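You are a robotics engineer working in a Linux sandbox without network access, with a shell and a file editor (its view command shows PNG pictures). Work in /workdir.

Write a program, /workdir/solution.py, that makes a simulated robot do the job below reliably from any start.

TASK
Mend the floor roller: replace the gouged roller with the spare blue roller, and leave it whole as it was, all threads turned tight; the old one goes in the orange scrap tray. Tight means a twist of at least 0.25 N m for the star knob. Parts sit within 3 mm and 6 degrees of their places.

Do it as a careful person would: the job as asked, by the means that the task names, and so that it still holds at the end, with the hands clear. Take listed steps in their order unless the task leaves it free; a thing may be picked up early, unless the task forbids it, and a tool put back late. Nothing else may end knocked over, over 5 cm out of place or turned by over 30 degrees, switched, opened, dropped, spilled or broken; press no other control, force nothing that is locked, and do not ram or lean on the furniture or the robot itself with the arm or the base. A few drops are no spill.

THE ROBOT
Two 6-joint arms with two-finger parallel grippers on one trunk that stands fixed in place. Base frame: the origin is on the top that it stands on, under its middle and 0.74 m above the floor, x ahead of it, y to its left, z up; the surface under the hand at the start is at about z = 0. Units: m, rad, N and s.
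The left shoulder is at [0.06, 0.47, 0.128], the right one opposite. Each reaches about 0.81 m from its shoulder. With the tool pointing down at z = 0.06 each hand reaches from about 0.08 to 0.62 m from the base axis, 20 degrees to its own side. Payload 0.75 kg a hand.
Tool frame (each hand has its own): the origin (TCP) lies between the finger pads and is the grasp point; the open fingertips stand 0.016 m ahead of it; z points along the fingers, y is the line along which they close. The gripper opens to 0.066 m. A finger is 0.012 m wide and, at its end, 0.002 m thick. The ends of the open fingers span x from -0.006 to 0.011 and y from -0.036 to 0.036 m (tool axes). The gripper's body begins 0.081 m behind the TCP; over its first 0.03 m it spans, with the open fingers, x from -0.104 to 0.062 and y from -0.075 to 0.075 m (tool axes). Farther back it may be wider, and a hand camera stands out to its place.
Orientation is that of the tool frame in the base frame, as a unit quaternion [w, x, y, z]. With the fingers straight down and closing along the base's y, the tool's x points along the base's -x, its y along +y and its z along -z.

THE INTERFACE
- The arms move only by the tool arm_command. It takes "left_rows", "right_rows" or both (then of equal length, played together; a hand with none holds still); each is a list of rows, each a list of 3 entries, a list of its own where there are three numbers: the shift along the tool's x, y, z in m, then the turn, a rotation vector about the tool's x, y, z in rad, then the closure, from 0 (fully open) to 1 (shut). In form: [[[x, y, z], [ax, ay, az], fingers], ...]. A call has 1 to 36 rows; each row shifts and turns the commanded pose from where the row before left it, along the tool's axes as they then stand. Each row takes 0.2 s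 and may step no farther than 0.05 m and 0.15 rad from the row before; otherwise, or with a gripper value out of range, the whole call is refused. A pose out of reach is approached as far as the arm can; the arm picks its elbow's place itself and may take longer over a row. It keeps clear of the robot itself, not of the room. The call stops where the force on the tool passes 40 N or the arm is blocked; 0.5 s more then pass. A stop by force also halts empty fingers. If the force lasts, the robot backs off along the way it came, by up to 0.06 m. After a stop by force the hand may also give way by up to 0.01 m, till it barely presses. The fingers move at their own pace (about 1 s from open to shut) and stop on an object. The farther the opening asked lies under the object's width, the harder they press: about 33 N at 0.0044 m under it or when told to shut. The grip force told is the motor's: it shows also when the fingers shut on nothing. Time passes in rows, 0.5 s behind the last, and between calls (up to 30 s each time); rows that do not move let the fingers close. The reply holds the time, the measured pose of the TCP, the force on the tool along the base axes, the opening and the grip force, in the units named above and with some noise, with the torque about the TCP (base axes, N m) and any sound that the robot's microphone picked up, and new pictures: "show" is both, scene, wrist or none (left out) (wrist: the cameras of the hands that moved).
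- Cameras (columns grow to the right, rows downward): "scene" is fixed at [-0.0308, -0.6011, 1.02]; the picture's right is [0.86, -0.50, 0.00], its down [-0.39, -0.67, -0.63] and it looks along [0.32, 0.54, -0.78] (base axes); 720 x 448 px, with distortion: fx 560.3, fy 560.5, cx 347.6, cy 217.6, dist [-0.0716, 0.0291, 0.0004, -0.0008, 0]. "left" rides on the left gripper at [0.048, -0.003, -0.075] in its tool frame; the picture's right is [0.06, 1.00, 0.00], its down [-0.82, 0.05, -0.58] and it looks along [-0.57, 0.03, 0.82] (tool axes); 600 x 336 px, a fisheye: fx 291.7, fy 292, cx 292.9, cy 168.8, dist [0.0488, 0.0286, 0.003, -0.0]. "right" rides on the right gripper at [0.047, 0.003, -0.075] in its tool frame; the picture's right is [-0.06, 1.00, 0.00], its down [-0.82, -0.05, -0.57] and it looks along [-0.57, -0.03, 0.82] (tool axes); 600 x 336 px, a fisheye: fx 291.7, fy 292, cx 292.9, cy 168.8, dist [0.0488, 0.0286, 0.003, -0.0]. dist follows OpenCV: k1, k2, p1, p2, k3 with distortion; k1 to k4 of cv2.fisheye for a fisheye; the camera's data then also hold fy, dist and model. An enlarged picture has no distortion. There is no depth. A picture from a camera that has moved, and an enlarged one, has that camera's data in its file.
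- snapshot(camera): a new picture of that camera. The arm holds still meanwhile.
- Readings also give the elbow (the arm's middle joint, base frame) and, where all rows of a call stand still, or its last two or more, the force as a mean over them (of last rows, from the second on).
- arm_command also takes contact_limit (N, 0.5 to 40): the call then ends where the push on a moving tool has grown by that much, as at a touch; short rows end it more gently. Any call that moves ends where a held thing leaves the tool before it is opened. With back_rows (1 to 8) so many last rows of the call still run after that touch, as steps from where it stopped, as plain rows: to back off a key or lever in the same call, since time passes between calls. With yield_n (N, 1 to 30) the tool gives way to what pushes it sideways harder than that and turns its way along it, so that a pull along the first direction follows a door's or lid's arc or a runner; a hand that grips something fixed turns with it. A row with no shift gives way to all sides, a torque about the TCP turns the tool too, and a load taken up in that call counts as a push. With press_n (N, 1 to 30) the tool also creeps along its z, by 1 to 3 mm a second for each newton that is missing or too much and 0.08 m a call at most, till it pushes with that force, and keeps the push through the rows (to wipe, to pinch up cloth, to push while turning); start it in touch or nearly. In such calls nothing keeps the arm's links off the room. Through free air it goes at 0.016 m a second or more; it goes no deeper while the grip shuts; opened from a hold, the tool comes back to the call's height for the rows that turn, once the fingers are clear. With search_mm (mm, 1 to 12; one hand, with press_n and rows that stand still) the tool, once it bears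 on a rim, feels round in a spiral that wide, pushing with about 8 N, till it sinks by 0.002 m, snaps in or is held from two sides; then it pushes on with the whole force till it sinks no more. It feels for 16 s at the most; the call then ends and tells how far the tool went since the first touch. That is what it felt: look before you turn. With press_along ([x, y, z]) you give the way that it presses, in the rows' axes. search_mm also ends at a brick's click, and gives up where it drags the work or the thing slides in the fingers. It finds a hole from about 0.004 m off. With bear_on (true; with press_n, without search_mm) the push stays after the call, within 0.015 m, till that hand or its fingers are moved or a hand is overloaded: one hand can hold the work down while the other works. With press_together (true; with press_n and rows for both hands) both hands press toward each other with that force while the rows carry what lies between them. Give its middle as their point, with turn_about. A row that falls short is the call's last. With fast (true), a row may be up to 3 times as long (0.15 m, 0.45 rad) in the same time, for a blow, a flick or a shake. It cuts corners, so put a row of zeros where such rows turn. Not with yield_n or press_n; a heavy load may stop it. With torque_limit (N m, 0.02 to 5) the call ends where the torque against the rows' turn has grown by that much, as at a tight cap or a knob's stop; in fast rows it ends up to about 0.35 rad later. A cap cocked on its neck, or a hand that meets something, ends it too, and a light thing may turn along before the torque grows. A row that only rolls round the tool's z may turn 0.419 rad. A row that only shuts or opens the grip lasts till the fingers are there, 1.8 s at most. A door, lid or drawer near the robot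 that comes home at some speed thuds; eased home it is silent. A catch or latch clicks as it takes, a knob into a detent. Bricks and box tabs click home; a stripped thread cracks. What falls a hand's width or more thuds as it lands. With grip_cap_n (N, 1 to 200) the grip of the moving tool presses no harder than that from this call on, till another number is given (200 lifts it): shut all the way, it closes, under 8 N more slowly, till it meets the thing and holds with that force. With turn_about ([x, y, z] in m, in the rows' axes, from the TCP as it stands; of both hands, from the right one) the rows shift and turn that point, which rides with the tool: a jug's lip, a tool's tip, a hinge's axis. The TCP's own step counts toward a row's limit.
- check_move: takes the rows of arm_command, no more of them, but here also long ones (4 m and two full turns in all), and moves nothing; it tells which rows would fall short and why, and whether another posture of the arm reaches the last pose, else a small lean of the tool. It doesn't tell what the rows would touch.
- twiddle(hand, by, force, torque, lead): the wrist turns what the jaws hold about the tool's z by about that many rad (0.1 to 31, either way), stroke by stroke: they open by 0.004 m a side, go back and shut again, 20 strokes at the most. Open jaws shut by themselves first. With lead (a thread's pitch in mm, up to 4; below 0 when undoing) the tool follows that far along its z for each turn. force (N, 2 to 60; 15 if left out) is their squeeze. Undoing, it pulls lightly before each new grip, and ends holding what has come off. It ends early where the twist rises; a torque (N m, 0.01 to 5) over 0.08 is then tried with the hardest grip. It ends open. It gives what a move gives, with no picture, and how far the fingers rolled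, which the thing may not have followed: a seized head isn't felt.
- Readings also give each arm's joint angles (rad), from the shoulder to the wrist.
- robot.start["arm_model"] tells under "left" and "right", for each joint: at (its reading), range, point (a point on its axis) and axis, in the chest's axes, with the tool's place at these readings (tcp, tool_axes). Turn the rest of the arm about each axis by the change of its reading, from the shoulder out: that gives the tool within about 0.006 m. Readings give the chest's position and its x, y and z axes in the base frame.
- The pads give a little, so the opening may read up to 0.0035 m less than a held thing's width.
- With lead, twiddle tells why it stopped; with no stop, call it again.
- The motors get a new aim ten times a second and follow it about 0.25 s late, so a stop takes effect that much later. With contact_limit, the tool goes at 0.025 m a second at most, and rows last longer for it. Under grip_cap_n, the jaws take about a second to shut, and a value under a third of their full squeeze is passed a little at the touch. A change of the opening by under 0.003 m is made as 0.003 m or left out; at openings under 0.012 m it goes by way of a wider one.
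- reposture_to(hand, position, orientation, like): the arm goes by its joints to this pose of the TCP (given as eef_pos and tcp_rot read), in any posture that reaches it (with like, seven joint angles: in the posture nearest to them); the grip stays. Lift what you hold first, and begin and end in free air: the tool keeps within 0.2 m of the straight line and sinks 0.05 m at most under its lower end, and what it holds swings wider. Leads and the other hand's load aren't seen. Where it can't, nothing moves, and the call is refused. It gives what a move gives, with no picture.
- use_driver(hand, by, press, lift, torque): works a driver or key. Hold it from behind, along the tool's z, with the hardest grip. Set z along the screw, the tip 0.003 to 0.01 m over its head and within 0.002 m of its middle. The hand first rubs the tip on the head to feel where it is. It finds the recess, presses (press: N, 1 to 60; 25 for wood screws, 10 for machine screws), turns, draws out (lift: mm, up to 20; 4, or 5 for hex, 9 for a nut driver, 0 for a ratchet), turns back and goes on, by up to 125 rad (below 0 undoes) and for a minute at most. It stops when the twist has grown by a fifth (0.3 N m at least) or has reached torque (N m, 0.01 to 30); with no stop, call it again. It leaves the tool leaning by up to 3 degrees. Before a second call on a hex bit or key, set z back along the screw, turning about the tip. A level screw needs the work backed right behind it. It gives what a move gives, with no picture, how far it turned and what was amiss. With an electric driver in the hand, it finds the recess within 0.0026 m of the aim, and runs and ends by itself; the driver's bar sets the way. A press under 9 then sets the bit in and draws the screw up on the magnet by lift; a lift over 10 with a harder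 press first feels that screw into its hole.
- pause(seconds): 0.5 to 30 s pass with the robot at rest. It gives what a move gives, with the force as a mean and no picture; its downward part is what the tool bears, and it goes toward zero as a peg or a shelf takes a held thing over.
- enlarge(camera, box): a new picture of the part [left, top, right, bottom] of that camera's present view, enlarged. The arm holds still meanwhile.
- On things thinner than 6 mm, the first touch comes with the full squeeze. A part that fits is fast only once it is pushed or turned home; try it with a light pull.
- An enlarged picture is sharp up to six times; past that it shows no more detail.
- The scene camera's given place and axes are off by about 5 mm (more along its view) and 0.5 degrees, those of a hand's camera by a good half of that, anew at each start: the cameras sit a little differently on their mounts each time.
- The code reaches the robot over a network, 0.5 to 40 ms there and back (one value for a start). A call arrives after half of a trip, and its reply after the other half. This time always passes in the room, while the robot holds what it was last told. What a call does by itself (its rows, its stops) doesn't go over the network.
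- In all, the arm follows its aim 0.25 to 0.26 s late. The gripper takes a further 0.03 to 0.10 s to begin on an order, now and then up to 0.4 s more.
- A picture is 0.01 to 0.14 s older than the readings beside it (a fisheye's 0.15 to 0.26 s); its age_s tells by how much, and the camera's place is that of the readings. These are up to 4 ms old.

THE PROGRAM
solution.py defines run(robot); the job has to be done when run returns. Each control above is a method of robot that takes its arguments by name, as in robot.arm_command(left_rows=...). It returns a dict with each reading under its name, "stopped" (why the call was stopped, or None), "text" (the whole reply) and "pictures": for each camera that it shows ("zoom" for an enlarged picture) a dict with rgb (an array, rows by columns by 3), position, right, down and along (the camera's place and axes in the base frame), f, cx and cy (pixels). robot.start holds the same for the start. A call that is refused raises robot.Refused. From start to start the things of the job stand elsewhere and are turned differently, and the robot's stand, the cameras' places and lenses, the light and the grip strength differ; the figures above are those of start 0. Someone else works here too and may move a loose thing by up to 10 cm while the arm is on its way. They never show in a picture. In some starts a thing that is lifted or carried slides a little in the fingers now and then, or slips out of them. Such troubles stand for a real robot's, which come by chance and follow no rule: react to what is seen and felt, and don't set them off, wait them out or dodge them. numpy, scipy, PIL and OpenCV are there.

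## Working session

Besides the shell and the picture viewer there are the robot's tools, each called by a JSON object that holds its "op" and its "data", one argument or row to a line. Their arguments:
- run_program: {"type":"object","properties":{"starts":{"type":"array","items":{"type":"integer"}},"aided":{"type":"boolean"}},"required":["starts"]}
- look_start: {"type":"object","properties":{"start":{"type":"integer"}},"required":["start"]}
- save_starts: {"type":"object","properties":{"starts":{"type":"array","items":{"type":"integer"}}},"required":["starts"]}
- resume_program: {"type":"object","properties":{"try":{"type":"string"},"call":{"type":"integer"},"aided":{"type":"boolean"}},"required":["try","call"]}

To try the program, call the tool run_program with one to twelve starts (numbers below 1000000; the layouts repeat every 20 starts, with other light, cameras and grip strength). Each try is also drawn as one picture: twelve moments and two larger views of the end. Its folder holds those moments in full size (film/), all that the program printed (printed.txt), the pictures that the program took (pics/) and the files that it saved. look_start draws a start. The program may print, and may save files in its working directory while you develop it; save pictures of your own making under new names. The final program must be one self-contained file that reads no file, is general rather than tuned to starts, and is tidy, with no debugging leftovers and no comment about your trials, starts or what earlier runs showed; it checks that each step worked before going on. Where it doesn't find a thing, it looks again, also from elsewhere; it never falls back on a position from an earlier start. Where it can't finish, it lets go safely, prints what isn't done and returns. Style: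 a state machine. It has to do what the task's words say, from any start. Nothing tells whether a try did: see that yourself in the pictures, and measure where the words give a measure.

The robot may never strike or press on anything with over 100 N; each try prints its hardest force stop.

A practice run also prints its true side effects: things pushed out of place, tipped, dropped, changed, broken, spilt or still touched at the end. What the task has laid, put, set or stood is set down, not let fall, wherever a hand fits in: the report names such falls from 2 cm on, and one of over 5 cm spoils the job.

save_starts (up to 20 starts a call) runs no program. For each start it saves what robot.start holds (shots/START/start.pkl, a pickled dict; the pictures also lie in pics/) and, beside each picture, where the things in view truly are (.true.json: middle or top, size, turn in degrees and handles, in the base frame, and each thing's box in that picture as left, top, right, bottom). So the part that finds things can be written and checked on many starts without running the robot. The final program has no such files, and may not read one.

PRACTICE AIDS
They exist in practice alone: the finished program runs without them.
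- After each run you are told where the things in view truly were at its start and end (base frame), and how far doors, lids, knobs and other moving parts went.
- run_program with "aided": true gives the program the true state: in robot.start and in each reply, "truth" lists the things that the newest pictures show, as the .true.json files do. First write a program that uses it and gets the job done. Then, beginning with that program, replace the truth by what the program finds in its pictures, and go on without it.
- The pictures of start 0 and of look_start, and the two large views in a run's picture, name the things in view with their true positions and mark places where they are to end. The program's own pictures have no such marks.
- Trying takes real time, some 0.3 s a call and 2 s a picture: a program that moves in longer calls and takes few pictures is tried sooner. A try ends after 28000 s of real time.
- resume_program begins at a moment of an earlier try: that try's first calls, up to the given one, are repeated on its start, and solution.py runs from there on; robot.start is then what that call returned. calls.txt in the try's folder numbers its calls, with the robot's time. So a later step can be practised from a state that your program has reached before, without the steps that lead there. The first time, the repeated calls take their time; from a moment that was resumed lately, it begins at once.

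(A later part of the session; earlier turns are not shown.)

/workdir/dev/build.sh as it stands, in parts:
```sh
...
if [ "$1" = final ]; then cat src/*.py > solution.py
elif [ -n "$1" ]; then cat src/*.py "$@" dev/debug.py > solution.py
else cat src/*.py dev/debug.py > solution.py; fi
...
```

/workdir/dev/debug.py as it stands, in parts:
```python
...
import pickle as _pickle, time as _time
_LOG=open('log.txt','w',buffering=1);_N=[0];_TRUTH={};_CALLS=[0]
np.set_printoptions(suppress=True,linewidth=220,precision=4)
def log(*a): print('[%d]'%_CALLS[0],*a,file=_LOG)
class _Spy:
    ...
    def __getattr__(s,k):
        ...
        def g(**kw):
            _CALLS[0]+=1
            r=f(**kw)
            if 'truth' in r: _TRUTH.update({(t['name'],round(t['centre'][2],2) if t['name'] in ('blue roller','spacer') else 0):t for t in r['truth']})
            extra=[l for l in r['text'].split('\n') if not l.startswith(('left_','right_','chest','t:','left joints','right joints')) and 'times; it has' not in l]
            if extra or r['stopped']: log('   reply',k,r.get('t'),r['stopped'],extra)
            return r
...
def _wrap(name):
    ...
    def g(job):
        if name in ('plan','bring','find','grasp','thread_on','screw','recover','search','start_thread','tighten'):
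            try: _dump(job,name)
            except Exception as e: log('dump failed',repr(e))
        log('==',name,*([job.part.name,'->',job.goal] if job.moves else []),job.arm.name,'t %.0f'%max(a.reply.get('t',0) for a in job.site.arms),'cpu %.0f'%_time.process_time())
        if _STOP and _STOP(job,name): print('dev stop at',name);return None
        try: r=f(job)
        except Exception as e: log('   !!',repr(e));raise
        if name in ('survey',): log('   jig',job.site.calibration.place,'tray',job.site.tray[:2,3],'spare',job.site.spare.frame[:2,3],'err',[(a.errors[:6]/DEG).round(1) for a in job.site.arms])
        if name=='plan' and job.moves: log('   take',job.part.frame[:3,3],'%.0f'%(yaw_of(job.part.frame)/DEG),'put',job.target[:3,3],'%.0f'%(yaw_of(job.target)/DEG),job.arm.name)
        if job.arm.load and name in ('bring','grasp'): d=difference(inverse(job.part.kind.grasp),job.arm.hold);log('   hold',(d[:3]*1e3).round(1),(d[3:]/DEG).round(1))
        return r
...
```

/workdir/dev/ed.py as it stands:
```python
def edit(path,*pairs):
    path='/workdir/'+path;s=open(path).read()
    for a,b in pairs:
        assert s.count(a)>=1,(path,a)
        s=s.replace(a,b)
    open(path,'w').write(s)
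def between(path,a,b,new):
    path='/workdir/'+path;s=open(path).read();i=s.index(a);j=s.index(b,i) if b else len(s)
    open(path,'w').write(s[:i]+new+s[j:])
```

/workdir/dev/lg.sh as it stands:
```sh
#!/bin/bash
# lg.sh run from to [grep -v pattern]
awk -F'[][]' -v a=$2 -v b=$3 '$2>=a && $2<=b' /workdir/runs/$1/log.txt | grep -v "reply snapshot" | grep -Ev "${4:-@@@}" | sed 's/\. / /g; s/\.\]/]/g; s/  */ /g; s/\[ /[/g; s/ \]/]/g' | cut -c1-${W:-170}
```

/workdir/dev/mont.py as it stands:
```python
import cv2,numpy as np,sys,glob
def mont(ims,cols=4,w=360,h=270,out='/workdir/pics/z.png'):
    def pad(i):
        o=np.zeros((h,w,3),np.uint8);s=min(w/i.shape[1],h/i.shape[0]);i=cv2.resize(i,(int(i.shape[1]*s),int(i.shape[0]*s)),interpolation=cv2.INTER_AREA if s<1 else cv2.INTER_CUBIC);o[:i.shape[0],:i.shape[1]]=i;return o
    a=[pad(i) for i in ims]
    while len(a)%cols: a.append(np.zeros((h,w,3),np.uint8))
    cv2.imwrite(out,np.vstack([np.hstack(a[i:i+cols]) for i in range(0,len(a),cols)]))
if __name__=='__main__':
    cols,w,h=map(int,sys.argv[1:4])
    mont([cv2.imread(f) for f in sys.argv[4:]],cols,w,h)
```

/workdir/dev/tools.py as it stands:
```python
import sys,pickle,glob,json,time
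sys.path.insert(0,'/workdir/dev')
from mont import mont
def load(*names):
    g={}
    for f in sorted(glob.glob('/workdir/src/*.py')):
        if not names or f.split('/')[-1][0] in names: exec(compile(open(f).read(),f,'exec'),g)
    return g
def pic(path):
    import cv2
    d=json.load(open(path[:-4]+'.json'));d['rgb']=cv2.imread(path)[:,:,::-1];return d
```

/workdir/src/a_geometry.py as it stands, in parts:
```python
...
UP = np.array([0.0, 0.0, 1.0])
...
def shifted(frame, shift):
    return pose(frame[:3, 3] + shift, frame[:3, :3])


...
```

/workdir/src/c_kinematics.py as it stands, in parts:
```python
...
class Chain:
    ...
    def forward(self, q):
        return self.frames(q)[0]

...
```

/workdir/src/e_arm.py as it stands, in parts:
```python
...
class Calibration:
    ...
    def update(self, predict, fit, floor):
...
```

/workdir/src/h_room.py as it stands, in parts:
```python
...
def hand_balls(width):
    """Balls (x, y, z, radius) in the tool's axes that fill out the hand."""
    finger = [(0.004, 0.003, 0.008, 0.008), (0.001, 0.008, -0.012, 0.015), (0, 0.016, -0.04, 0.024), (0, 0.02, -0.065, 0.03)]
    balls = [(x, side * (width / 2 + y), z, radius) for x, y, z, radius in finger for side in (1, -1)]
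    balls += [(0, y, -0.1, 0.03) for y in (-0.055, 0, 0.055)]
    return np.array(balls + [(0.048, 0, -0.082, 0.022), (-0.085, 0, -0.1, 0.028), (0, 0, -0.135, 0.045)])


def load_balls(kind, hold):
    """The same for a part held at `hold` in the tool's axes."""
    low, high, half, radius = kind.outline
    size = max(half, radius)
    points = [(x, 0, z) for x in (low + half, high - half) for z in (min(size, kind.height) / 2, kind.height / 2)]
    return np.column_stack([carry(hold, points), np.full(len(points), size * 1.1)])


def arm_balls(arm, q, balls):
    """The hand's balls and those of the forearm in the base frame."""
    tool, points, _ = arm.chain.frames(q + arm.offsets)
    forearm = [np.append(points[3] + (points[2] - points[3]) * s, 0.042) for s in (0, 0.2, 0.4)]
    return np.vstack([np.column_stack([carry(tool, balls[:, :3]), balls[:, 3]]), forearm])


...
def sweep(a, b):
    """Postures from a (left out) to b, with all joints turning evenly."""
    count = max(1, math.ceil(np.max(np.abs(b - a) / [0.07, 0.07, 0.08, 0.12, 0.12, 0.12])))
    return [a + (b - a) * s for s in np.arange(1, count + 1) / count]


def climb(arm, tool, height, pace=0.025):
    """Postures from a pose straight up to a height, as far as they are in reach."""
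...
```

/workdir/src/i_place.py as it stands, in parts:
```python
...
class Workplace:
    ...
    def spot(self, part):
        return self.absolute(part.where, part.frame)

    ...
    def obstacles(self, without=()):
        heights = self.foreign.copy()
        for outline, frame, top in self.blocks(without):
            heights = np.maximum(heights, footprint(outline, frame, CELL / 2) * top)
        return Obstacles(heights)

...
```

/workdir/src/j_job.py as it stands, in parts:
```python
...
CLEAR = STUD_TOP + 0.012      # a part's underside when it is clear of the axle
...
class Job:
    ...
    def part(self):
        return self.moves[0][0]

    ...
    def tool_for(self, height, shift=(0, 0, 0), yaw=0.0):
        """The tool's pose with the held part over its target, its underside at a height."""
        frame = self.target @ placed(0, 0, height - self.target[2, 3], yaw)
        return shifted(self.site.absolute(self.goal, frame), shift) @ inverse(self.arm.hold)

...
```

```bash
cd /workdir
cd runs/017_start66 && head -400 log.txt > l && mv l log.txt && ls | awk '/^fit[0-9]+\.jpg$/{n=substr($0,4)+0; if(n>40)print} /^s[0-9]+_.*pkl$/{n=substr($0,2)+0; if(n>200)print}' | xargs rm -f; rm -rf pics; cd ../..; du -sh runs/017_start66
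cat > /tmp/e.py <<'E'
import sys;sys.path.insert(0,'/workdir/dev')
from ed import *
edit('dev/debug.py',("            _CALLS[0]+=1\n","            _CALLS[0]+=1\n            if _time.time()-_T0>2700 or _CALLS[0]>1100: raise RuntimeError('dev watchdog')\n"),
("_LOG=open(","_T0=_time.time();_LOG=open("),
("        log('==',name,","        if _time.time()-_T0>2700: raise RuntimeError('dev watchdog')\n        log('==',name,"))
E
python3 /tmp/e.py
cat > dev/st.py <<'E'
# load a dumped job offline: job=state('runs/X/sNNN_name.pkl')
import sys,os,pickle;sys.path.insert(0,'/workdir/dev')
from tools import *
G=load();G['__name__']='sol'
_cwd=os.getcwd();os.makedirs('/tmp/w',exist_ok=True);os.chdir('/tmp/w');exec(open('/workdir/dev/debug.py').read(),G);os.chdir(_cwd)
G['locate']=G['_locate']
globals().update({k:v for k,v in G.items() if not k.startswith('__')})
class Rb:
    start={'t':0};Refused=KeyError
def state(path):
    job,name=G['_load'](open(path,'rb').read(),Rb());G['_JOB'][:]=[job];return job
E
W=200 dev/lg.sh 017_start66 135 146; ls runs/017_start66/*.pkl | tail -12; W=200 dev/lg.sh 017_start71 104 110;  W=200 dev/lg.sh 017_start71 128 133
```

```text
9.0M	runs/017_start66
[135] set_down r 4 t 288 [351 -211 51] miss [0.4 1 1.6] [0.1 0.2 0.1] held [101.2 -272 3.3] lead [4 -2 3 -5 -5 7] F [-1 0 6] Mz -0.08 t6 0.09 w 48.0 g 33
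[136] set_down r 2 t 289 [352 -211 51] miss [0.7 0.8 5.4] [-0.2 0.3 0.4] held [101.4 -272.3 3.1] lead [3 4 4 -2 -12 18] F [-3 -3 13] Mz 0.05 t6 0.17 w 48.0 g 32
[136] == release gouged roller -> tray right t 289 cpu 11
[137] release r 2 t 290 [352 -211 50] miss [-0.2 -0.2 -1.6] [-0.2 0 -0] lead [3 -8 -3 -4 -1 -1] F [-3 -5 3] Mz 0.02 t6 -0.01 w 65.9 g 0
[138] release r 6 t 292 [353 -210 114] miss [1.2 0.9 -5.3] [-0.9 0.4 0.4] lead [2 -34 -11 -4 4 3] F [0 0 -6] Mz 0.07 t6 -0.03 w 65.9 g 0
[138] == check gouged roller -> tray right t 292 cpu 12
[139] fit 21 ROLLER score 0.77 n 279 moved [-0.6 -0.5 0.5] [-0.4 0.4 0]
[139] == plan spare roller -> axle right t 292 cpu 12
[139] take [0.185 -0.085 0] 180 put [0 0 0.086] 0 right
[139] == find spare roller -> axle right t 292 cpu 12
[140] travel r 21 t 298 [193 -86 119] miss [0.1 -0.7 1.4] [-0 -0.5 0.3] lead [-4 -4 -0 2 -2 -1] F [1 1 4] Mz 0.13 t6 -0.04 w 65.9 g 0
[141] fit 22 ROLLER score 0.84 n 174 moved [-0.8 0 1.2] [-0.5 -0.1 0]
[141] == grasp spare roller -> axle right t 298 cpu 12
[142] grasp r 6 t 300 [195 -86 58] miss [1 -0.8 0.7] [-0.2 -0.3 -0] lead [-2 -4 -1 3 -2 -5] F [0 1 5] Mz 0.19 t6 -0.02 w 65.9 g 0
[143] grasp r 3 t 301 [194 -86 47] miss [0.4 -0.5 -1.9] [-0.1 0.2 0.2] lead [5 -11 1 4 -4 1] F [3 1 3] Mz 0.23 t6 0.00 w 65.9 g 0
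[144] grasp r 1 t 303 [194 -85 47] lead [5 -11 0 4 -2 -1] F [-1 -2 4] Mz 0.13 t6 -0.00 w 48.6 g 33
[144] hold [0.1 -0.1 2] [-0.2 0.2 -0.1]
[144] == lift spare roller -> axle right t 303 cpu 12
[145] lift r 4 t 304 [194 -87 71] miss [-0.4 -1.2 -5.9] [-0.8 0.3 -0] held [-65.7 -139.9 25.1] lead [3 -35 -16 6 6 -1] F [0 0 -8] Mz -0.13 t6 0.02 w 48.6 g 33
[145] == bring spare roller -> axle right t 304 cpu 12
[145] !! Setback('the right arm has no clear way')
[145] == recover spare roller -> axle right t 304 cpu 12
[145] == lift spare roller -> axle right t 304 cpu 12
[146] lift r 4 t 305 [194 -87 98] miss [0.1 -0.6 -3] [0 -0 0.1] held [-65.6 -140.5 52.1] lead [4 -33 -19 7 10 8] F [1 1 -8] Mz -0.13 t6 -0.04 w 48.6 g 33
[146] == bring spare roller -> axle right t 305 cpu 12
[146] !! Setback('the right arm has no clear way')
[146] == recover spare roller -> axle right t 305 cpu 13
[146] == lift spare roller -> axle right t 305 cpu 13
runs/017_start66/s181_recover.pkl
runs/017_start66/s182_bring.pkl
runs/017_start66/s189_find.pkl
runs/017_start66/s189_plan.pkl
runs/017_start66/s191_grasp.pkl
runs/017_start66/s195_bring.pkl
runs/017_start66/s195_recover.pkl
runs/017_start66/s196_bring.pkl
runs/017_start66/s196_recover.pkl
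runs/017_start66/s197_bring.pkl
runs/017_start66/s197_recover.pkl
runs/017_start66/s198_bring.pkl
[104] set_down l 3 t 229 [46 173 61] miss [-0.3 -2.2 0.6] [-0.2 0 0.1] held [-199.4 170.1 12.6] lead [-3 -11 9 -9 -4 -3] F [-2 -1 2] Mz 0.2 t6 -0.03 w 48.4 g 32
[105] set_down l 4 t 230 [46 173 48] miss [-0.4 -2.1 2.1] [-0.2 0 0.2] held [-199.5 170.1 0.1] lead [3 -9 15 -10 -9 0] F [-2 -1 7] Mz 0.17 t6 -0.01 w 48.4 g 32
[106] set_down l 2 t 231 [46 172 48] miss [-0.3 -2.8 5.9] [-0.3 -0.3 -0.2] held [-199.1 169.3 -0.1] lead [1 -1 15 -5 -17 8] F [-1 0 16] Mz -0.02 t6 -0.07 w 48.4 g 33
[106] == release outer roller -> table left t 231 cpu 9
[107] release l 2 t 232 [45 172 47] miss [-0.4 -0.2 -1.2] [-0 0.1 -0] lead [0 -12 5 -5 1 -5] F [-1 -1 1] Mz 0.0 t6 -0.01 w 66.0 g 0
[108] release l 6 t 234 [45 170 120] miss [-0.6 -1.6 3.4] [-0.6 0.1 0.1] lead [-0 -27 -7 -2 -2 -7] F [-1 -1 -6] Mz 0.03 t6 -0.01 w 66.0 g 0
[108] == check outer roller -> table left t 234 cpu 9
[109] fit 15 ROLLER score 0.77 n 271 moved [-1 -0.1 1.5] [-0 0.3 -0]
[109] == plan spacer -> table left t 234 cpu 9
[109] take [0 0 0.144] -20 put [0.255 0.295 0] -60 left
[109] == find spacer -> table left t 234 cpu 9
[109] !! Setback('the left arm has no clear way')
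[109] == recover spacer -> table left t 234 cpu 9
[110] recover l 5 t 236 [44 170 161] miss [-0.5 -0.1 0.4] [-0.2 0.2 -0] lead [-1 -27 -10 -11 2 -7] F [0 0 -7] Mz -0.11 t6 0.00 w 46.0 g 0
[110] == search_axle spacer -> table left t 236 cpu 9
[128] travel r 26 t 280 [243 6 198] miss [-2.7 1.6 -5.8] [-0.4 0.3 0.3] lead [-3 -10 -2 -4 -3 1] F [0 4 4] Mz -0.23 t6 0.03 w 66.0 g 0
[129] fit 21 jig score 0.72 n 628 moved [-1.2 -2 -1.8] [-0.1 0.3 0.2]
[129] == grasp gouged roller -> tray right t 280 cpu 13
[130] grasp r 5 t 282 [243 2 143] miss [0.4 -1.3 0.3] [0.1 0.3 -0.1] lead [-3 -1 -6 -11 -1 2] F [-1 2 4] Mz -0.26 t6 -0.01 w 66.0 g 0
[131] grasp r 3 t 283 [243 3 134] miss [0.6 0.4 -0.6] [0.1 0.2 -0.3] lead [2 -7 3 -13 -4 2] F [0 1 4] Mz -0.21 t6 -0.01 w 66.0 g 0
[132] grasp r 1 t 284 [243 4 134] lead [1 -7 -0 -7 -2 3] F [0 -5 3] Mz 0.17 t6 -0.02 w 48.0 g 32
[132] hold [-0.6 0 1] [0.1 0.1 -0]
[132] == lift gouged roller -> tray right t 284 cpu 13
[133] lift r 15 t 288 [244 5 291] miss [0.5 1 -2.4] [-0.1 0.5 0.1] held [0.3 1.7 242.6] lead [3 -8 -13 -17 2 -0] F [-1 -20 -10] Mz 0.22 t6 0.01 w 48.0 g 32
[133] == bring gouged roller -> tray right t 288 cpu 13
[133] !! Setback('the right arm has no clear way')
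[133] == recover gouged roller -> tray right t 288 cpu 13
[133] == lift gouged roller -> tray right t 288 cpu 13
```

```bash
cd /workdir && cat > /tmp/a.py <<'E'
import sys;sys.path.insert(0,'dev')
from st import *
def why(job,target):
    arm=job.arm;balls=hand_balls(arm.opening)
    if arm.load: balls=np.vstack([balls,load_balls(arm.load.kind,arm.hold)])
    ob=job.site.obstacles()
    for height in np.arange(0.0,0.43,0.06):
        up,down=climb(arm,arm.tool,height) or [arm.q],climb(arm,target,height)
        across=sweep(up[-1],down[-1]);clouds=[arm_balls(arm,q,balls) for q in [up[-1]]+across]
        gaps=np.array([np.minimum(ob.gaps(c),c[:,2]-c[:,3]) for c in clouds])
        i,j=np.unravel_index(gaps.argmin(),gaps.shape)
        print('  h %.2f'%height,'z',[round(arm.chain.forward(q+arm.offsets)[2,3],3) for q in (up[-1],down[-1])],'min %.3f'%gaps.min(),'step',i,'of',len(clouds),'ball',j,clouds[i][j].round(3),'ends',gaps[[0,-1],j].round(3))
    print('  q',up[-1].round(2),down[-1].round(2))
j=state('runs/017_start66/s145_bring.pkl');why(j,j.tool_for(CLEAR))
j=state('runs/017_start71/s133_bring.pkl');why(j,j.tool_for(.045))
j=state('runs/017_start67/s130_bring.pkl');why(j,j.tool_for(.045 if j.goal!='axle' else CLEAR))
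j=state('runs/017_start71/s109_find.pkl');why(j,shifted(j.site.spot(j.part),UP*j.part.kind.standoff)@j.part.kind.grasp)
E
python3 /tmp/a.py
```

```text
  h 0.00 z [np.float64(0.071), np.float64(0.288)] min -0.030 step 15 of 24 ball 7 [0.27  0.045 0.219 0.03 ] ends [0.069 0.08 ]
  h 0.06 z [np.float64(0.071), np.float64(0.288)] min -0.030 step 15 of 24 ball 7 [0.27  0.045 0.219 0.03 ] ends [0.069 0.08 ]
  h 0.12 z [np.float64(0.12), np.float64(0.288)] min -0.028 step 7 of 24 ball 12 [0.291 0.035 0.177 0.028] ends [0.079 0.1  ]
  h 0.18 z [np.float64(0.18), np.float64(0.288)] min -0.028 step 8 of 25 ball 12 [0.284 0.039 0.225 0.028] ends [0.088 0.1  ]
  h 0.24 z [np.float64(0.24), np.float64(0.288)] min -0.028 step 20 of 26 ball 14 [0.25  0.03  0.204 0.028] ends [ 0.097 -0.003]
  h 0.30 z [np.float64(0.254), np.float64(0.3)] min -0.028 step 20 of 27 ball 14 [0.25  0.032 0.211 0.028] ends [0.097 0.009]
  h 0.36 z [np.float64(0.264), np.float64(0.288)] min -0.028 step 21 of 27 ball 14 [0.249 0.032 0.209 0.028] ends [ 0.097 -0.003]
  h 0.42 z [np.float64(0.246), np.float64(0.288)] min -0.028 step 20 of 26 ball 14 [0.25  0.03  0.205 0.028] ends [ 0.097 -0.003]
  q [0.93 0.43 1.14 0.74 2.07 1.17] [ 1.52  0.69  0.56 -0.91  1.74 -1.82]
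  h 0.00 z [np.float64(0.291), np.float64(0.092)] min -0.028 step 2 of 23 ball 14 [ 0.267 -0.005  0.218  0.028] ends [-0.001  0.   ]
  h 0.06 z [np.float64(0.291), np.float64(0.092)] min -0.028 step 2 of 23 ball 14 [ 0.267 -0.005  0.218  0.028] ends [-0.001  0.   ]
  h 0.12 z [np.float64(0.291), np.float64(0.12)] min -0.028 step 2 of 23 ball 14 [ 0.267 -0.006  0.221  0.028] ends [-0.001  0.028]
  h 0.18 z [np.float64(0.291), np.float64(0.18)] min -0.028 step 2 of 24 ball 14 [ 0.265 -0.007  0.227  0.028] ends [-0.001  0.073]
  h 0.24 z [np.float64(0.291), np.float64(0.24)] min -0.028 step 3 of 25 ball 14 [ 0.269 -0.012  0.222  0.028] ends [-0.001  0.083]
  h 0.30 z [np.float64(0.3), np.float64(0.277)] min -0.028 step 4 of 27 ball 14 [ 0.271 -0.014  0.228  0.028] ends [0.008 0.084]
  h 0.36 z [np.float64(0.314), np.float64(0.287)] min -0.028 step 6 of 27 ball 14 [ 0.28  -0.019  0.227  0.028] ends [0.022 0.086]
  h 0.42 z [np.float64(0.334), np.float64(0.279)] min -0.028 step 9 of 28 ball 14 [ 0.297 -0.022  0.227  0.028] ends [0.042 0.084]
  q [ 1.51  0.7   0.36 -0.97  1.96 -1.95] [0.61 0.48 0.95 0.84 2.09 1.27]
  h 0.00 z [np.float64(0.29), np.float64(0.091)] min -0.028 step 9 of 25 ball 12 [0.334 0.023 0.23  0.028] ends [0.104 0.047]
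  h 0.06 z [np.float64(0.29), np.float64(0.091)] min -0.028 step 9 of 25 ball 12 [0.334 0.023 0.23  0.028] ends [0.104 0.047]
  h 0.12 z [np.float64(0.29), np.float64(0.12)] min -0.023 step 2 of 25 ball 14 [0.324 0.026 0.221 0.028] ends [-0.002  0.029]
  h 0.18 z [np.float64(0.29), np.float64(0.18)] min -0.023 step 2 of 26 ball 14 [0.323 0.026 0.227 0.028] ends [-0.002  0.089]
  h 0.24 z [np.float64(0.29), np.float64(0.24)] min -0.025 step 2 of 28 ball 14 [0.32  0.027 0.233 0.028] ends [-0.002  0.149]
  h 0.30 z [np.float64(0.3), np.float64(0.254)] min -0.020 step 3 of 28 ball 14 [0.328 0.019 0.233 0.028] ends [0.008 0.162]
  h 0.36 z [np.float64(0.337), np.float64(0.238)] min -0.006 step 6 of 29 ball 14 [0.352 0.003 0.238 0.028] ends [0.045 0.146]
  h 0.42 z [np.float64(0.333), np.float64(0.256)] min -0.005 step 5 of 29 ball 14 [0.343 0.01  0.247 0.028] ends [0.042 0.164]
  q [ 1.4   0.65  0.47 -0.78  1.65 -2.08] [0.31 0.53 0.95 0.82 2.11 1.26]
  h 0.00 z [np.float64(0.12), np.float64(0.208)] min -0.017 step 5 of 16 ball 12 [-0.016  0.027  0.18   0.028] ends [0.09  0.073]
  h 0.06 z [np.float64(0.12), np.float64(0.208)] min -0.017 step 5 of 16 ball 12 [-0.016  0.027  0.18   0.028] ends [0.09  0.073]
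  h 0.12 z [np.float64(0.12), np.float64(0.208)] min -0.017 step 5 of 16 ball 12 [-0.016  0.027  0.18   0.028] ends [0.09  0.073]
  h 0.18 z [np.float64(0.18), np.float64(0.208)] min -0.010 step 6 of 17 ball 12 [-0.001  0.018  0.232  0.028] ends [0.122 0.073]
  h 0.24 z [np.float64(0.24), np.float64(0.24)] min -0.014 step 6 of 18 ball 12 [-0.009  0.026  0.281  0.028] ends [0.122 0.105]
  h 0.30 z [np.float64(0.3), np.float64(0.3)] min -0.014 step 6 of 19 ball 12 [-0.016  0.029  0.343  0.028] ends [0.122 0.165]
  h 0.36 z [np.float64(0.36), np.float64(0.317)] min -0.013 step 7 of 20 ball 12 [-0.003  0.018  0.395  0.028] ends [0.122 0.182]
  h 0.42 z [np.float64(0.37), np.float64(0.326)] min -0.009 step 6 of 20 ball 12 [-0.022  0.034  0.4    0.028] ends [0.122 0.191]
  q [ 2.08 -0.04  1.38 -0.85  2.12 -1.39] [ 1.27  0.56  0.42 -0.25  1.94  0.81]
```

```bash
cd /workdir && W=190 dev/lg.sh 017_start78 232 258 "^\[[0-9]*\] +(travel|release|grasp|lift)"; echo; W=190 dev/lg.sh 017_start63 302 328;  W=190 dev/lg.sh 017_start73 322 326
```

```text
[232] thread_on l 1 t 476 [154 10 278] miss [-1.1 -0.1 -2.7] [0.2 0.3 -0.1] held [-1.4 0.1 231.3] lead [3 -30 -4 -12 -0 6] F [-3 -14 3] Mz 0.22 t6 0.00 w 48.7 g 31
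[233] thread_on l 1 t 477 [155 11 281] miss [-0.8 0.2 -0.6] [0.2 -0.1 -0.2] held [-0.8 0.3 233.4] lead [-2 -29 -20 -10 -0 9] F [-1 -3 -6] Mz 0.19 t6 -0.02 w 48.7 g 31
[234] thread_on l 1 t 477 [155 10 280] miss [-0.4 -0.6 -0.9] [-0 0.1 0.1] held [-0.5 -0.6 233.1] lead [-2 -3 -17 -10 -1 3] F [1 9 -4] Mz 0.13 t6 0.01 w 48.7 g 30
[235] pass_rim l 4 t 479 [156 8 276] miss [1 -2 4.6] [-0.4 -0.5 -0.2] held [1.4 -2.3 228.7] lead [3 -4 8 -0 -1 10] F [-1 -7 10] Mz 0.24 t6 0.02 w 48.6 g 30
[236] pass_rim l 15 t 482 [156 10 276] miss [1.3 0.2 4.5] [-0.6 -0.4 0.3] held [1.6 -0.2 228.6] lead [-2 1 3 -0 -6 1] F [-0 -1 8] Mz 0.27 t6 0.03 w 48.2 g 29
[237] pass_rim l 15 t 486 [152 10 268] miss [-3.1 0.2 -2.9] [0.3 0.1 -0] held [-3.2 0.4 221] lead [-9 -5 -6 -10 -5 -5] F [-3 -0 3] Mz 0.24 t6 -0.00 w 48.0 g 28
[238] pass_rim l 2 t 487 [151 10 258] miss [-4.2 -0.6 -2.1] [0.3 0.3 -0.4] held [-4.5 -0.4 210.8] lead [-9 -4 -2 -17 -3 9] F [-2 -3 5] Mz 0.26 t6 0.08 w 48.0 g 28
[239] pass_rim l 3 t 488 [150 8 256] miss [-5 -2.5 4.3] [-0.5 -0.3 -0.8] held [-4.9 -3 209.5] lead [-13 -1 6 -4 -1 9] F [-3 -4 10] Mz 0.3 t6 0.03 w 48.0 g 29
[240] pass_rim l 15 t 492 [149 9 253] miss [-5.7 -1.4 0.9] [-0.2 0.1 -0.6] held [-5.9 -1.7 205.9] lead [-14 -2 0 -10 -2 3] F [-3 -2 7] Mz 0.25 t6 0.05 w 47.8 g 28
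[241] thread_on l 6 t 493 [146 7 207] miss [-8.8 -3 5.2] [0.3 -1.3 -2.2] held [-8.1 -3.2 160.5] lead [-24 3 1 5 -3 28] F [-5 -1 6] Mz 0.22 t6 -0.29 w 47.4 g 27
[242] thread_on l 5 t 495 [146 8 199] miss [-8.8 -1.8 1.9] [0.6 -0.7 -1.6] held [-8.5 -1.7 151.9] lead [-22 -1 1 1 -6 23] F [-4 1 7] Mz 0.16 t6 -0.17 w 47.0 g 26
[242] == release outer roller -> axle left t 495 cpu 21
[244] == check outer roller -> axle left t 498 cpu 21
[245] fit 43 jig score 0.37 n 750 moved [0.5 0.4 1] [0.2 -0.5 -0.4]
[245] !! Setback('the outer roller does not show on its seat')
[245] == recover outer roller -> axle left t 498 cpu 22
[246] recover l 5 t 500 [147 9 311] miss [0.4 0.6 1] [-0.2 -0 0.2] lead [-1 -26 -16 -4 2 1] F [0 -1 -6] Mz -0.18 t6 -0.00 w 66.0 g 0
[246] == search_axle outer roller -> axle left t 500 cpu 22
[248] fit 44 jig score 0.35 n 877 moved [0.8 -3.5 2.7] [-0.5 -0.3 0.1]
[248] !! Setback('the floor roller does not show')
[248] == recover outer roller -> axle left t 502 cpu 23
[249] recover l 5 t 504 [131 36 370] miss [0.3 -0.6 -2.7] [0.4 0.1 0.3] lead [1 -4 -17 -5 1 -0] F [1 10 -10] Mz -0.09 t6 0.02 w 66.0 g 0
[249] == search_axle outer roller -> axle left t 504 cpu 23
[251] fit 45 jig score 0.43 n 902 moved [10.8 -3.3 3.1] [-0.1 -1.2 0.1]
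[251] fit 46 ROLLER score 0.67 n 149 moved [-6 -0.8 1.2] [0.9 -1.2 0]
[251] seated outer roller [-5.6 2.3 153.2] tilt [-1.5 -0.2] yaw -30
[251] == check outer roller -> axle left t 506 cpu 23
[252] fit 47 jig score 0.44 n 918 moved [0.6 -0.1 -0.1] [0.1 -0.1 0.1]
[253] fit 48 ROLLER score 0.59 n 239 moved [-5.8 -1 0.8] [0.6 -1.2 0]
[253] seated outer roller [-5.6 2 152.8] tilt [-1.4 0.1] yaw -30
[253] !! Setback('the outer roller does not show on its seat')
[253] == recover outer roller -> axle left t 506 cpu 24
[254] recover l 5 t 509 [124 38 365] miss [-0.4 -1.1 -3.9] [0.5 0 -0] lead [3 -3 -22 -5 5 3] F [2 11 -9] Mz -0.05 t6 0.02 w 66.0 g 0
[254] == search_axle outer roller -> axle left t 509 cpu 24
[256] fit 49 jig score 0.42 n 881 moved [0.8 -0.3 -0.1] [0.1 -0.2 0.1]
[256] fit 50 ROLLER score 0.67 n 145 moved [-5.6 -0.6 -0.1] [1 -0.7 0]
[256] seated outer roller [-5.2 2.3 151.9] tilt [-1.1 -0.5] yaw -30
[256] == check outer roller -> axle left t 510 cpu 25
[257] fit 51 jig score 0.43 n 879 moved [0.6 -0.2 -0.6] [0.1 -0.2 0.1]
[258] fit 52 ROLLER score 0.61 n 235 moved [-5.5 -0.7 -0.2] [0.9 -0.7 0]
[258] seated outer roller [-5.1 2.1 151.8] tilt [-1.1 -0.4] yaw -30
[258] !! Setback('the outer roller does not show on its seat')
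[258] == recover outer roller -> axle left t 510 cpu 25

[302] reply arm_command 602.1 stopped in row 5 (left hand): the torque grew by the amount asked; the commanded pose is now the measured one ['stopped in row 5 (left hand): the torque grew by
[302] screw l 20 t 602 [205 2 239] miss [0.8 0 -1.2] [0.2 0.3 96.8] lead [0 0 0 0 0 0] F [1 -6 3] Mz -0.16 t6 -0.16 w 37.6 g 33
[303] go_back l 6 t 604 [205 2 248] miss [0.4 0.4 5.7] [-1 -0.3 1.4] lead [-5 -14 -0 11 1 -30] F [4 -17 5] Mz 0.05 t6 0.02 w 49.6 g 0
[303] == tighten star knob -> axle left t 604 cpu 25
[304] tighten l 1 t 605 [205 1 248] miss [0.1 -0.9 4.9] [-1 -0.2 1.2] lead [-4 11 -13 8 7 -27] F [-3 11 -5] Mz 0.01 t6 0.03 w 49.6 g 0
[305] tighten l 1 t 606 [204 3 243] miss [-1 0.8 0.6] [0 0.1 0.8] lead [-6 10 2 7 -0 -29] F [0 -0 3] Mz 0.02 t6 -0.01 w 49.6 g 0
[306] tighten l 1 t 606 [204 3 243] lead [-4 9 1 7 -0 -28] F [-1 1 4] Mz 0.01 t6 0.03 w 38.2 g 33
[307] tighten l 1 t 607 [205 3 243] miss [0 0.9 0.2] [0.2 0.2 1.3] lead [-6 8 4 10 -11 -44] F [-1 1 4] Mz 0.27 t6 0.19 w 38.2 g 33
[308] tighten l 1 t 608 [205 2 243] miss [0.4 0.2 0.3] [-0.2 0.1 1.6] lead [-6 -21 2 11 -5 -51] F [3 -12 0] Mz 0.3 t6 0.25 w 38.2 g 33
[309] tighten l 1 t 609 [205 3 243] miss [0.3 0.9 0.5] [-0.2 0.1 1.8] lead [-6 -18 -3 12 -2 -54] F [3 -16 4] Mz 0.29 t6 0.21 w 38.2 g 33
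[310] tighten l 1 t 609 [205 3 243] miss [0.5 0.8 0.5] [0 0.3 1.6] lead [-4 9 -13 9 -3 -49] F [-4 14 -8] Mz 0.41 t6 0.31 w 38.2 g 33
[311] tighten l 1 t 610 [205 1 243] miss [0.6 -0.5 0.5] [-0.3 0.3 2] lead [-5 8 4 9 -3 -56] F [-0 -3 6] Mz 0.46 t6 0.30 w 38.2 g 33
[312] tighten l 1 t 611 [205 2 243] miss [0.6 0.5 0.4] [-0 0.5 2.2] lead [-4 8 4 7 -2 -59] F [-2 4 1] Mz 0.52 t6 0.37 w 38.2 g 34
[313] tighten l 1 t 612 [205 2 243] miss [0.7 -0.1 0.4] [-0.2 0.5 3.2] lead [-6 8 3 11 -4 -79] F [-1 -3 9] Mz 0.49 t6 0.43 w 38.2 g 33
[314] tighten l 1 t 612 [205 2 243] miss [0.9 -0 0.4] [-0.2 0.5 3.3] lead [-5 9 2 12 4 -81] F [-1 1 4] Mz 0.65 t6 0.52 w 38.2 g 32
[315] tighten l 1 t 613 [205 2 243] miss [0.8 0.1 0.4] [-0.2 0.6 3.3] lead [-5 10 -16 10 4 -80] F [-5 9 -5] Mz 0.67 t6 0.56 w 38.2 g 33
[316] go_back l 5 t 615 [206 2 245] miss [1.1 -0.4 2.2] [-0.3 -0 0.1] lead [3 9 -8 -1 0 -15] F [-3 12 -6] Mz -0.01 t6 0.03 w 50.3 g 0
[317] tighten l 1 t 616 [206 2 242] miss [1.2 0.2 -0.4] [-0 -0.1 0.1] lead [2 9 -1 2 3 -16] F [0 -3 4] Mz 0.02 t6 0.01 w 50.3 g 0
[318] tighten l 1 t 616 [205 3 245] miss [0.7 1.1 2.1] [-0.2 -0.1 0.1] lead [3 -17 -1 4 0 -17] F [3 -10 1] Mz -0.03 t6 0.00 w 50.3 g 0
[319] tighten l 1 t 618 [205 3 245] lead [1 -15 -3 6 1 -16] F [6 -16 3] Mz 0.02 t6 -0.06 w 38.4 g 33
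[320] tighten l 1 t 619 [205 1 245] miss [0.5 -0.9 2.4] [-0.5 0.1 2.2] lead [-6 9 -7 12 -7 -62] F [-6 14 -0] Mz 0.45 t6 0.28 w 38.2 g 32
[321] tighten l 1 t 619 [205 3 245] miss [0.7 0.7 2.2] [-0.6 0.5 3.3] lead [-3 -14 -0 9 -4 -80] F [2 -14 6] Mz 0.67 t6 0.53 w 38.2 g 31
[322] tighten l 1 t 620 [205 3 245] miss [0.8 0.8 2.1] [-0.6 0.8 3.8] lead [-2 15 1 6 -5 -87] F [-2 -1 8] Mz 0.69 t6 0.58 w 38.2 g 32
[323] go_back l 4 t 622 [205 1 245] miss [0.8 -1.3 2.5] [-0.4 -0.4 0] lead [1 10 -8 4 2 -16] F [-2 10 -3] Mz 0.0 t6 0.03 w 50.3 g 0
[323] == release star knob -> axle left t 622 cpu 25
[324] release l 2 t 623 [205 1 245] miss [0.1 -0.1 0] [0 -0.1 -0] lead [1 10 -7 5 1 -16] F [-1 8 -4] Mz -0.06 t6 -0.03 w 50.3 g 0
[325] release l 4 t 624 [205 0 292] miss [-0.3 -0.4 1.6] [-0.5 -0.1 0.3] lead [0 14 -17 7 7 -27] F [-5 14 -9] Mz 0.0 t6 0.02 w 50.3 g 0
[325] == check star knob -> axle left t 624 cpu 25
[326] fit 52 jig score 0.52 n 974 moved [-0.6 0.2 0.4] [-0.2 0.2 -0.1]
[327] fit 53 KNOB score 0.33 n 220 moved [1.8 -0.6 -3.9] [0.1 -0.1 -27.9]
[327] !! Setback('the star knob does not show on its seat')
[327] == recover star knob -> axle left t 624 cpu 25
[328] recover l 5 t 627 [206 -1 332] miss [1 -0.3 1.2] [0.1 -0.3 0.1] lead [-0 4 2 6 -6 -22] F [-4 15 -10] Mz -0.01 t6 0.02 w 50.3 g 0
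[328] == search_axle star knob -> axle left t 627 cpu 25
[322] release l 2 t 626 [259 47 244] miss [0.1 0 0.1] [-0 -0 0] lead [1 1 -4 3 -1 -13] F [-2 4 -2] Mz -0.01 t6 0.02 w 50.5 g 0
[323] release l 4 t 627 [259 48 290] miss [-0.3 0.6 1.9] [-0.4 -0.2 0.2] lead [1 14 -19 3 8 -23] F [-6 12 -9] Mz -0.02 t6 0.00 w 50.5 g 0
[323] == check star knob -> axle left t 627 cpu 27
[324] fit 56 jig score 0.52 n 931 moved [0.5 0.1 1.1] [-0.2 -0 -0.2]
[325] fit 57 KNOB score 0.28 n 220 moved [0.9 -0.5 -2.9] [0.1 0 -25.6]
[325] !! Setback('the star knob does not show on its seat')
[325] == recover star knob -> axle left t 627 cpu 27
[326] recover l 5 t 630 [258 47 331] miss [-0.5 -0.5 1.7] [-0.2 -0.1 -0] lead [-1 9 -8 3 2 -21] F [-6 13 -10] Mz 0.01 t6 0.03 w 50.5 g 0
[326] == search_axle star knob -> axle left t 630 cpu 27
```

```bash
cd /workdir && grep -E "jig score|== (bring|thread_on)|!!" runs/017_start78/log.txt | sed 's/  */ /g' | cut -c1-120 | head -48; echo; grep -E "jig score|== (thread_on)|!!|hold" runs/017_start67/log.txt | sed 's/  */ /g' | cut -c1-120 | sed -n 8,45p
```

```text
[11] fit 2 jig score 0.45 n 476 moved [ 34.7 116.9 -5.7] [ 1.5 -1.5 -4.7]
[11] fit 3 jig score 0.67 n 487 moved [-18. 119.7 -2. ] [-0.3 -0.8 19.8]
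[12] fit 4 jig score 0.69 n 910 moved [ 1.1 -0.3 0.2] [-0.2 -0.1 0.2]
[21] fit 6 jig score 0.51 n 580 moved [-74.5 14. 4.9] [-1. 4.6 7.5]
[23] fit 7 jig score 0.44 n 886 moved [ 3.7 -8. -6.3] [-2.1 -0.8 1.6]
[26] fit 9 jig score 0.43 n 882 moved [ 1.3 0.5 -0.5] [ 0. -0.5 0. ]
[83] == bring star knob -> table left t 197 cpu 7
[93] fit 13 jig score 0.59 n 638 moved [-0.7 0.8 0.4] [-0.1 -0.3 -0.4]
[99] == bring side plate -> table left t 222 cpu 8
[111] fit 16 jig score 0.44 n 762 moved [-3.4 -0.2 1.7] [ 0.3 -1. -1.4]
[113] fit 17 jig score 0.42 n 759 moved [ 0.2 -0.4 0.8] [-0. -0.2 0.2]
[119] == bring outer roller -> table left t 258 cpu 10
[133] fit 20 jig score 0.64 n 508 moved [ 0.4 1.6 -1.2] [ 0.3 -0.8 -0.6]
[139] == bring spacer -> table left t 300 cpu 12
[150] fit 23 jig score 0.67 n 738 moved [-3.7 2.4 0.6] [ 0.1 -0.4 -0. ]
[152] fit 24 jig score 0.67 n 710 moved [ 0.1 -0.2 -0.1] [-0. -0.1 -0. ]
[156] == bring gouged roller -> tray right t 339 cpu 14
[174] == bring spare roller -> axle right t 377 cpu 16
[177] fit 30 jig score 0.86 n 270 moved [ 0.3 -0.4 1.2] [ 0.1 -0. 0.1]
[177] == thread_on spare roller -> axle right t 382 cpu 16
[188] fit 31 jig score 0.59 n 747 moved [ 0.4 -0.7 0. ] [ 0.2 -0.4 0.1]
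[200] == bring spacer -> axle left t 421 cpu 18
[203] fit 36 jig score 0.56 n 376 moved [ 2.5 -0.4 1.2] [ 0.1 -0.6 0.4]
[203] == thread_on spacer -> axle left t 426 cpu 19
[215] fit 37 jig score 0.47 n 531 moved [-0.5 0.8 -1.8] [ 0.1 -0.1 -0.1]
[225] == bring outer roller -> axle left t 456 cpu 21
[230] fit 42 jig score 0.76 n 234 moved [10. -1.4 2.4] [ 0.1 -1.3 -0.5]
[230] == thread_on outer roller -> axle left t 474 cpu 21
[245] fit 43 jig score 0.37 n 750 moved [0.5 0.4 1. ] [ 0.2 -0.5 -0.4]
[245] !! Setback('the outer roller does not show on its seat')
[248] fit 44 jig score 0.35 n 877 moved [ 0.8 -3.5 2.7] [-0.5 -0.3 0.1]
[248] !! Setback('the floor roller does not show')
[251] fit 45 jig score 0.43 n 902 moved [10.8 -3.3 3.1] [-0.1 -1.2 0.1]
[252] fit 47 jig score 0.44 n 918 moved [ 0.6 -0.1 -0.1] [ 0.1 -0.1 0.1]
[253] !! Setback('the outer roller does not show on its seat')
[256] fit 49 jig score 0.42 n 881 moved [ 0.8 -0.3 -0.1] [ 0.1 -0.2 0.1]
[257] fit 51 jig score 0.43 n 879 moved [ 0.6 -0.2 -0.6] [ 0.1 -0.2 0.1]
[258] !! Setback('the outer roller does not show on its seat')

[86] hold [-1.8 -0. -0.2] [-0.3 0.8 0. ]
[93] fit 13 jig score 0.77 n 785 moved [-2.2 0.2 -0.6] [ 0.2 0.4 -0. ]
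[96] hold [0. 0. 0.1] [ 0.1 -0.1 -0.1]
[100] hold [ 1.2 -0.1 -0.3] [-0.1 -1.5 -0.1]
[108] fit 16 jig score 0.73 n 619 moved [-0.8 0. -0.4] [-0. -0. 0.1]
[113] hold [-1. 0. -0.3] [ 0.1 -0. 0.1]
[116] hold [-1. 0. -0.5] [ 0.2 -0.1 0.1]
[125] fit 19 jig score 0.73 n 595 moved [ 0.7 -2.5 -1.2] [-0.4 0.3 -0.2]
[129] hold [0.4 0. 1.4] [ 0. -0. -0.1]
[130] !! Setback('the right arm has no clear way')
[135] hold [1.3 0.4 1.1] [ 0.8 -0.6 -0.1]
[154] hold [ 0.5 -0. 0.3] [-0. 0.1 0.1]
[158] fit 26 jig score 0.95 n 113 moved [0.1 1.4 0.9] [ 0.1 -0.2 0.1]
[158] hold [1.6 0.1 0.2] [0.2 0.1 0.1]
[158] == thread_on spare roller -> axle right t 335 cpu 14
[167] !! Setback('the spare roller does not go over the axle')
[171] fit 28 jig score 0.95 n 147 moved [0.1 0. 0.1] [-0. -0.1 -0. ]
[171] hold [ 3. 0.3 -5.2] [ 0.4 -2.5 0.1]
[171] == thread_on spare roller -> axle right t 355 cpu 15
[182] fit 29 jig score 0.62 n 686 moved [ 0.6 0. -0.6] [ 0. -0. -0.1]
[191] hold [ 0.9 0. -0.6] [ 0.1 -0.3 0.2]
[195] fit 33 jig score 0.72 n 362 moved [-0. 0.1 -0.8] [-0. -0.2 -0.2]
[195] hold [ 1.1 0.1 -0.7] [ 0.3 -0.8 0.2]
[195] == thread_on spacer -> axle left t 395 cpu 17
[204] !! Setback('the spacer does not go over the axle')
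[208] fit 35 jig score 0.71 n 383 moved [ 0.1 0. -0.2] [-0.1 -0.1 0. ]
[208] hold [ 0.6 0.1 -0.6] [1. 5.1 0.2]
[208] == thread_on spacer -> axle left t 416 cpu 18
[220] fit 36 jig score 0.58 n 573 moved [-0.4 -0.1 -0. ] [ 0. -0. 0.]
[226] hold [ 2. -0.2 1.4] [-0.4 -0. 0.4]
[231] fit 40 jig score 0.85 n 255 moved [-1. -0.2 -0.1] [ 0. 0. -0.1]
[231] hold [ 0.6 0.2 -6.1] [0.1 2.1 0.3]
[231] == thread_on outer roller -> axle left t 450 cpu 20
[242] fit 41 jig score 0.61 n 809 moved [ 0.2 0. -0.1] [ 0.1 -0.1 0. ]
[250] hold [ 1. -0.1 0.8] [-0.3 -0.1 0.3]
[254] fit 45 jig score 0.71 n 32 moved [ 0.6 -0.3 -0.1] [-0.1 -0. -0. ]
[254] hold [0.9 0.1 0.8] [-0.2 -0. 0.1]
[254] == thread_on side plate -> axle left t 484 cpu 22
```

```bash
cd /workdir && cat dev/mont.py; python3 - <<'E'
import sys;sys.path.insert(0,'dev')
from tools import *
r='runs/017_start78/'
mont([r+'fit%03d.jpg'%n for n in (4,6,7,16,42,43)],'pics/z.png',3) if 0 else None
import inspect;print(inspect.signature(mont))
E
```

```text
import cv2,numpy as np,sys,glob
def mont(ims,cols=4,w=360,h=270,out='/workdir/pics/z.png'):
    def pad(i):
        o=np.zeros((h,w,3),np.uint8);s=min(w/i.shape[1],h/i.shape[0]);i=cv2.resize(i,(int(i.shape[1]*s),int(i.shape[0]*s)),interpolation=cv2.INTER_AREA if s<1 else cv2.INTER_CUBIC);o[:i.shape[0],:i.shape[1]]=i;return o
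    a=[pad(i) for i in ims]
    while len(a)%cols: a.append(np.zeros((h,w,3),np.uint8))
    cv2.imwrite(out,np.vstack([np.hstack(a[i:i+cols]) for i in range(0,len(a),cols)]))
if __name__=='__main__':
    cols,w,h=map(int,sys.argv[1:4])
    mont([cv2.imread(f) for f in sys.argv[4:]],cols,w,h)
(ims, cols=4, w=360, h=270, out='/workdir/pics/z.png')
```

```bash
cd /workdir && r=runs/017_start78; python3 dev/mont.py 3 520 520 $r/fit004.jpg $r/fit006.jpg $r/fit007.jpg $r/fit016.jpg $r/fit042.jpg $r/fit043.jpg
```

```text
(no output)
```

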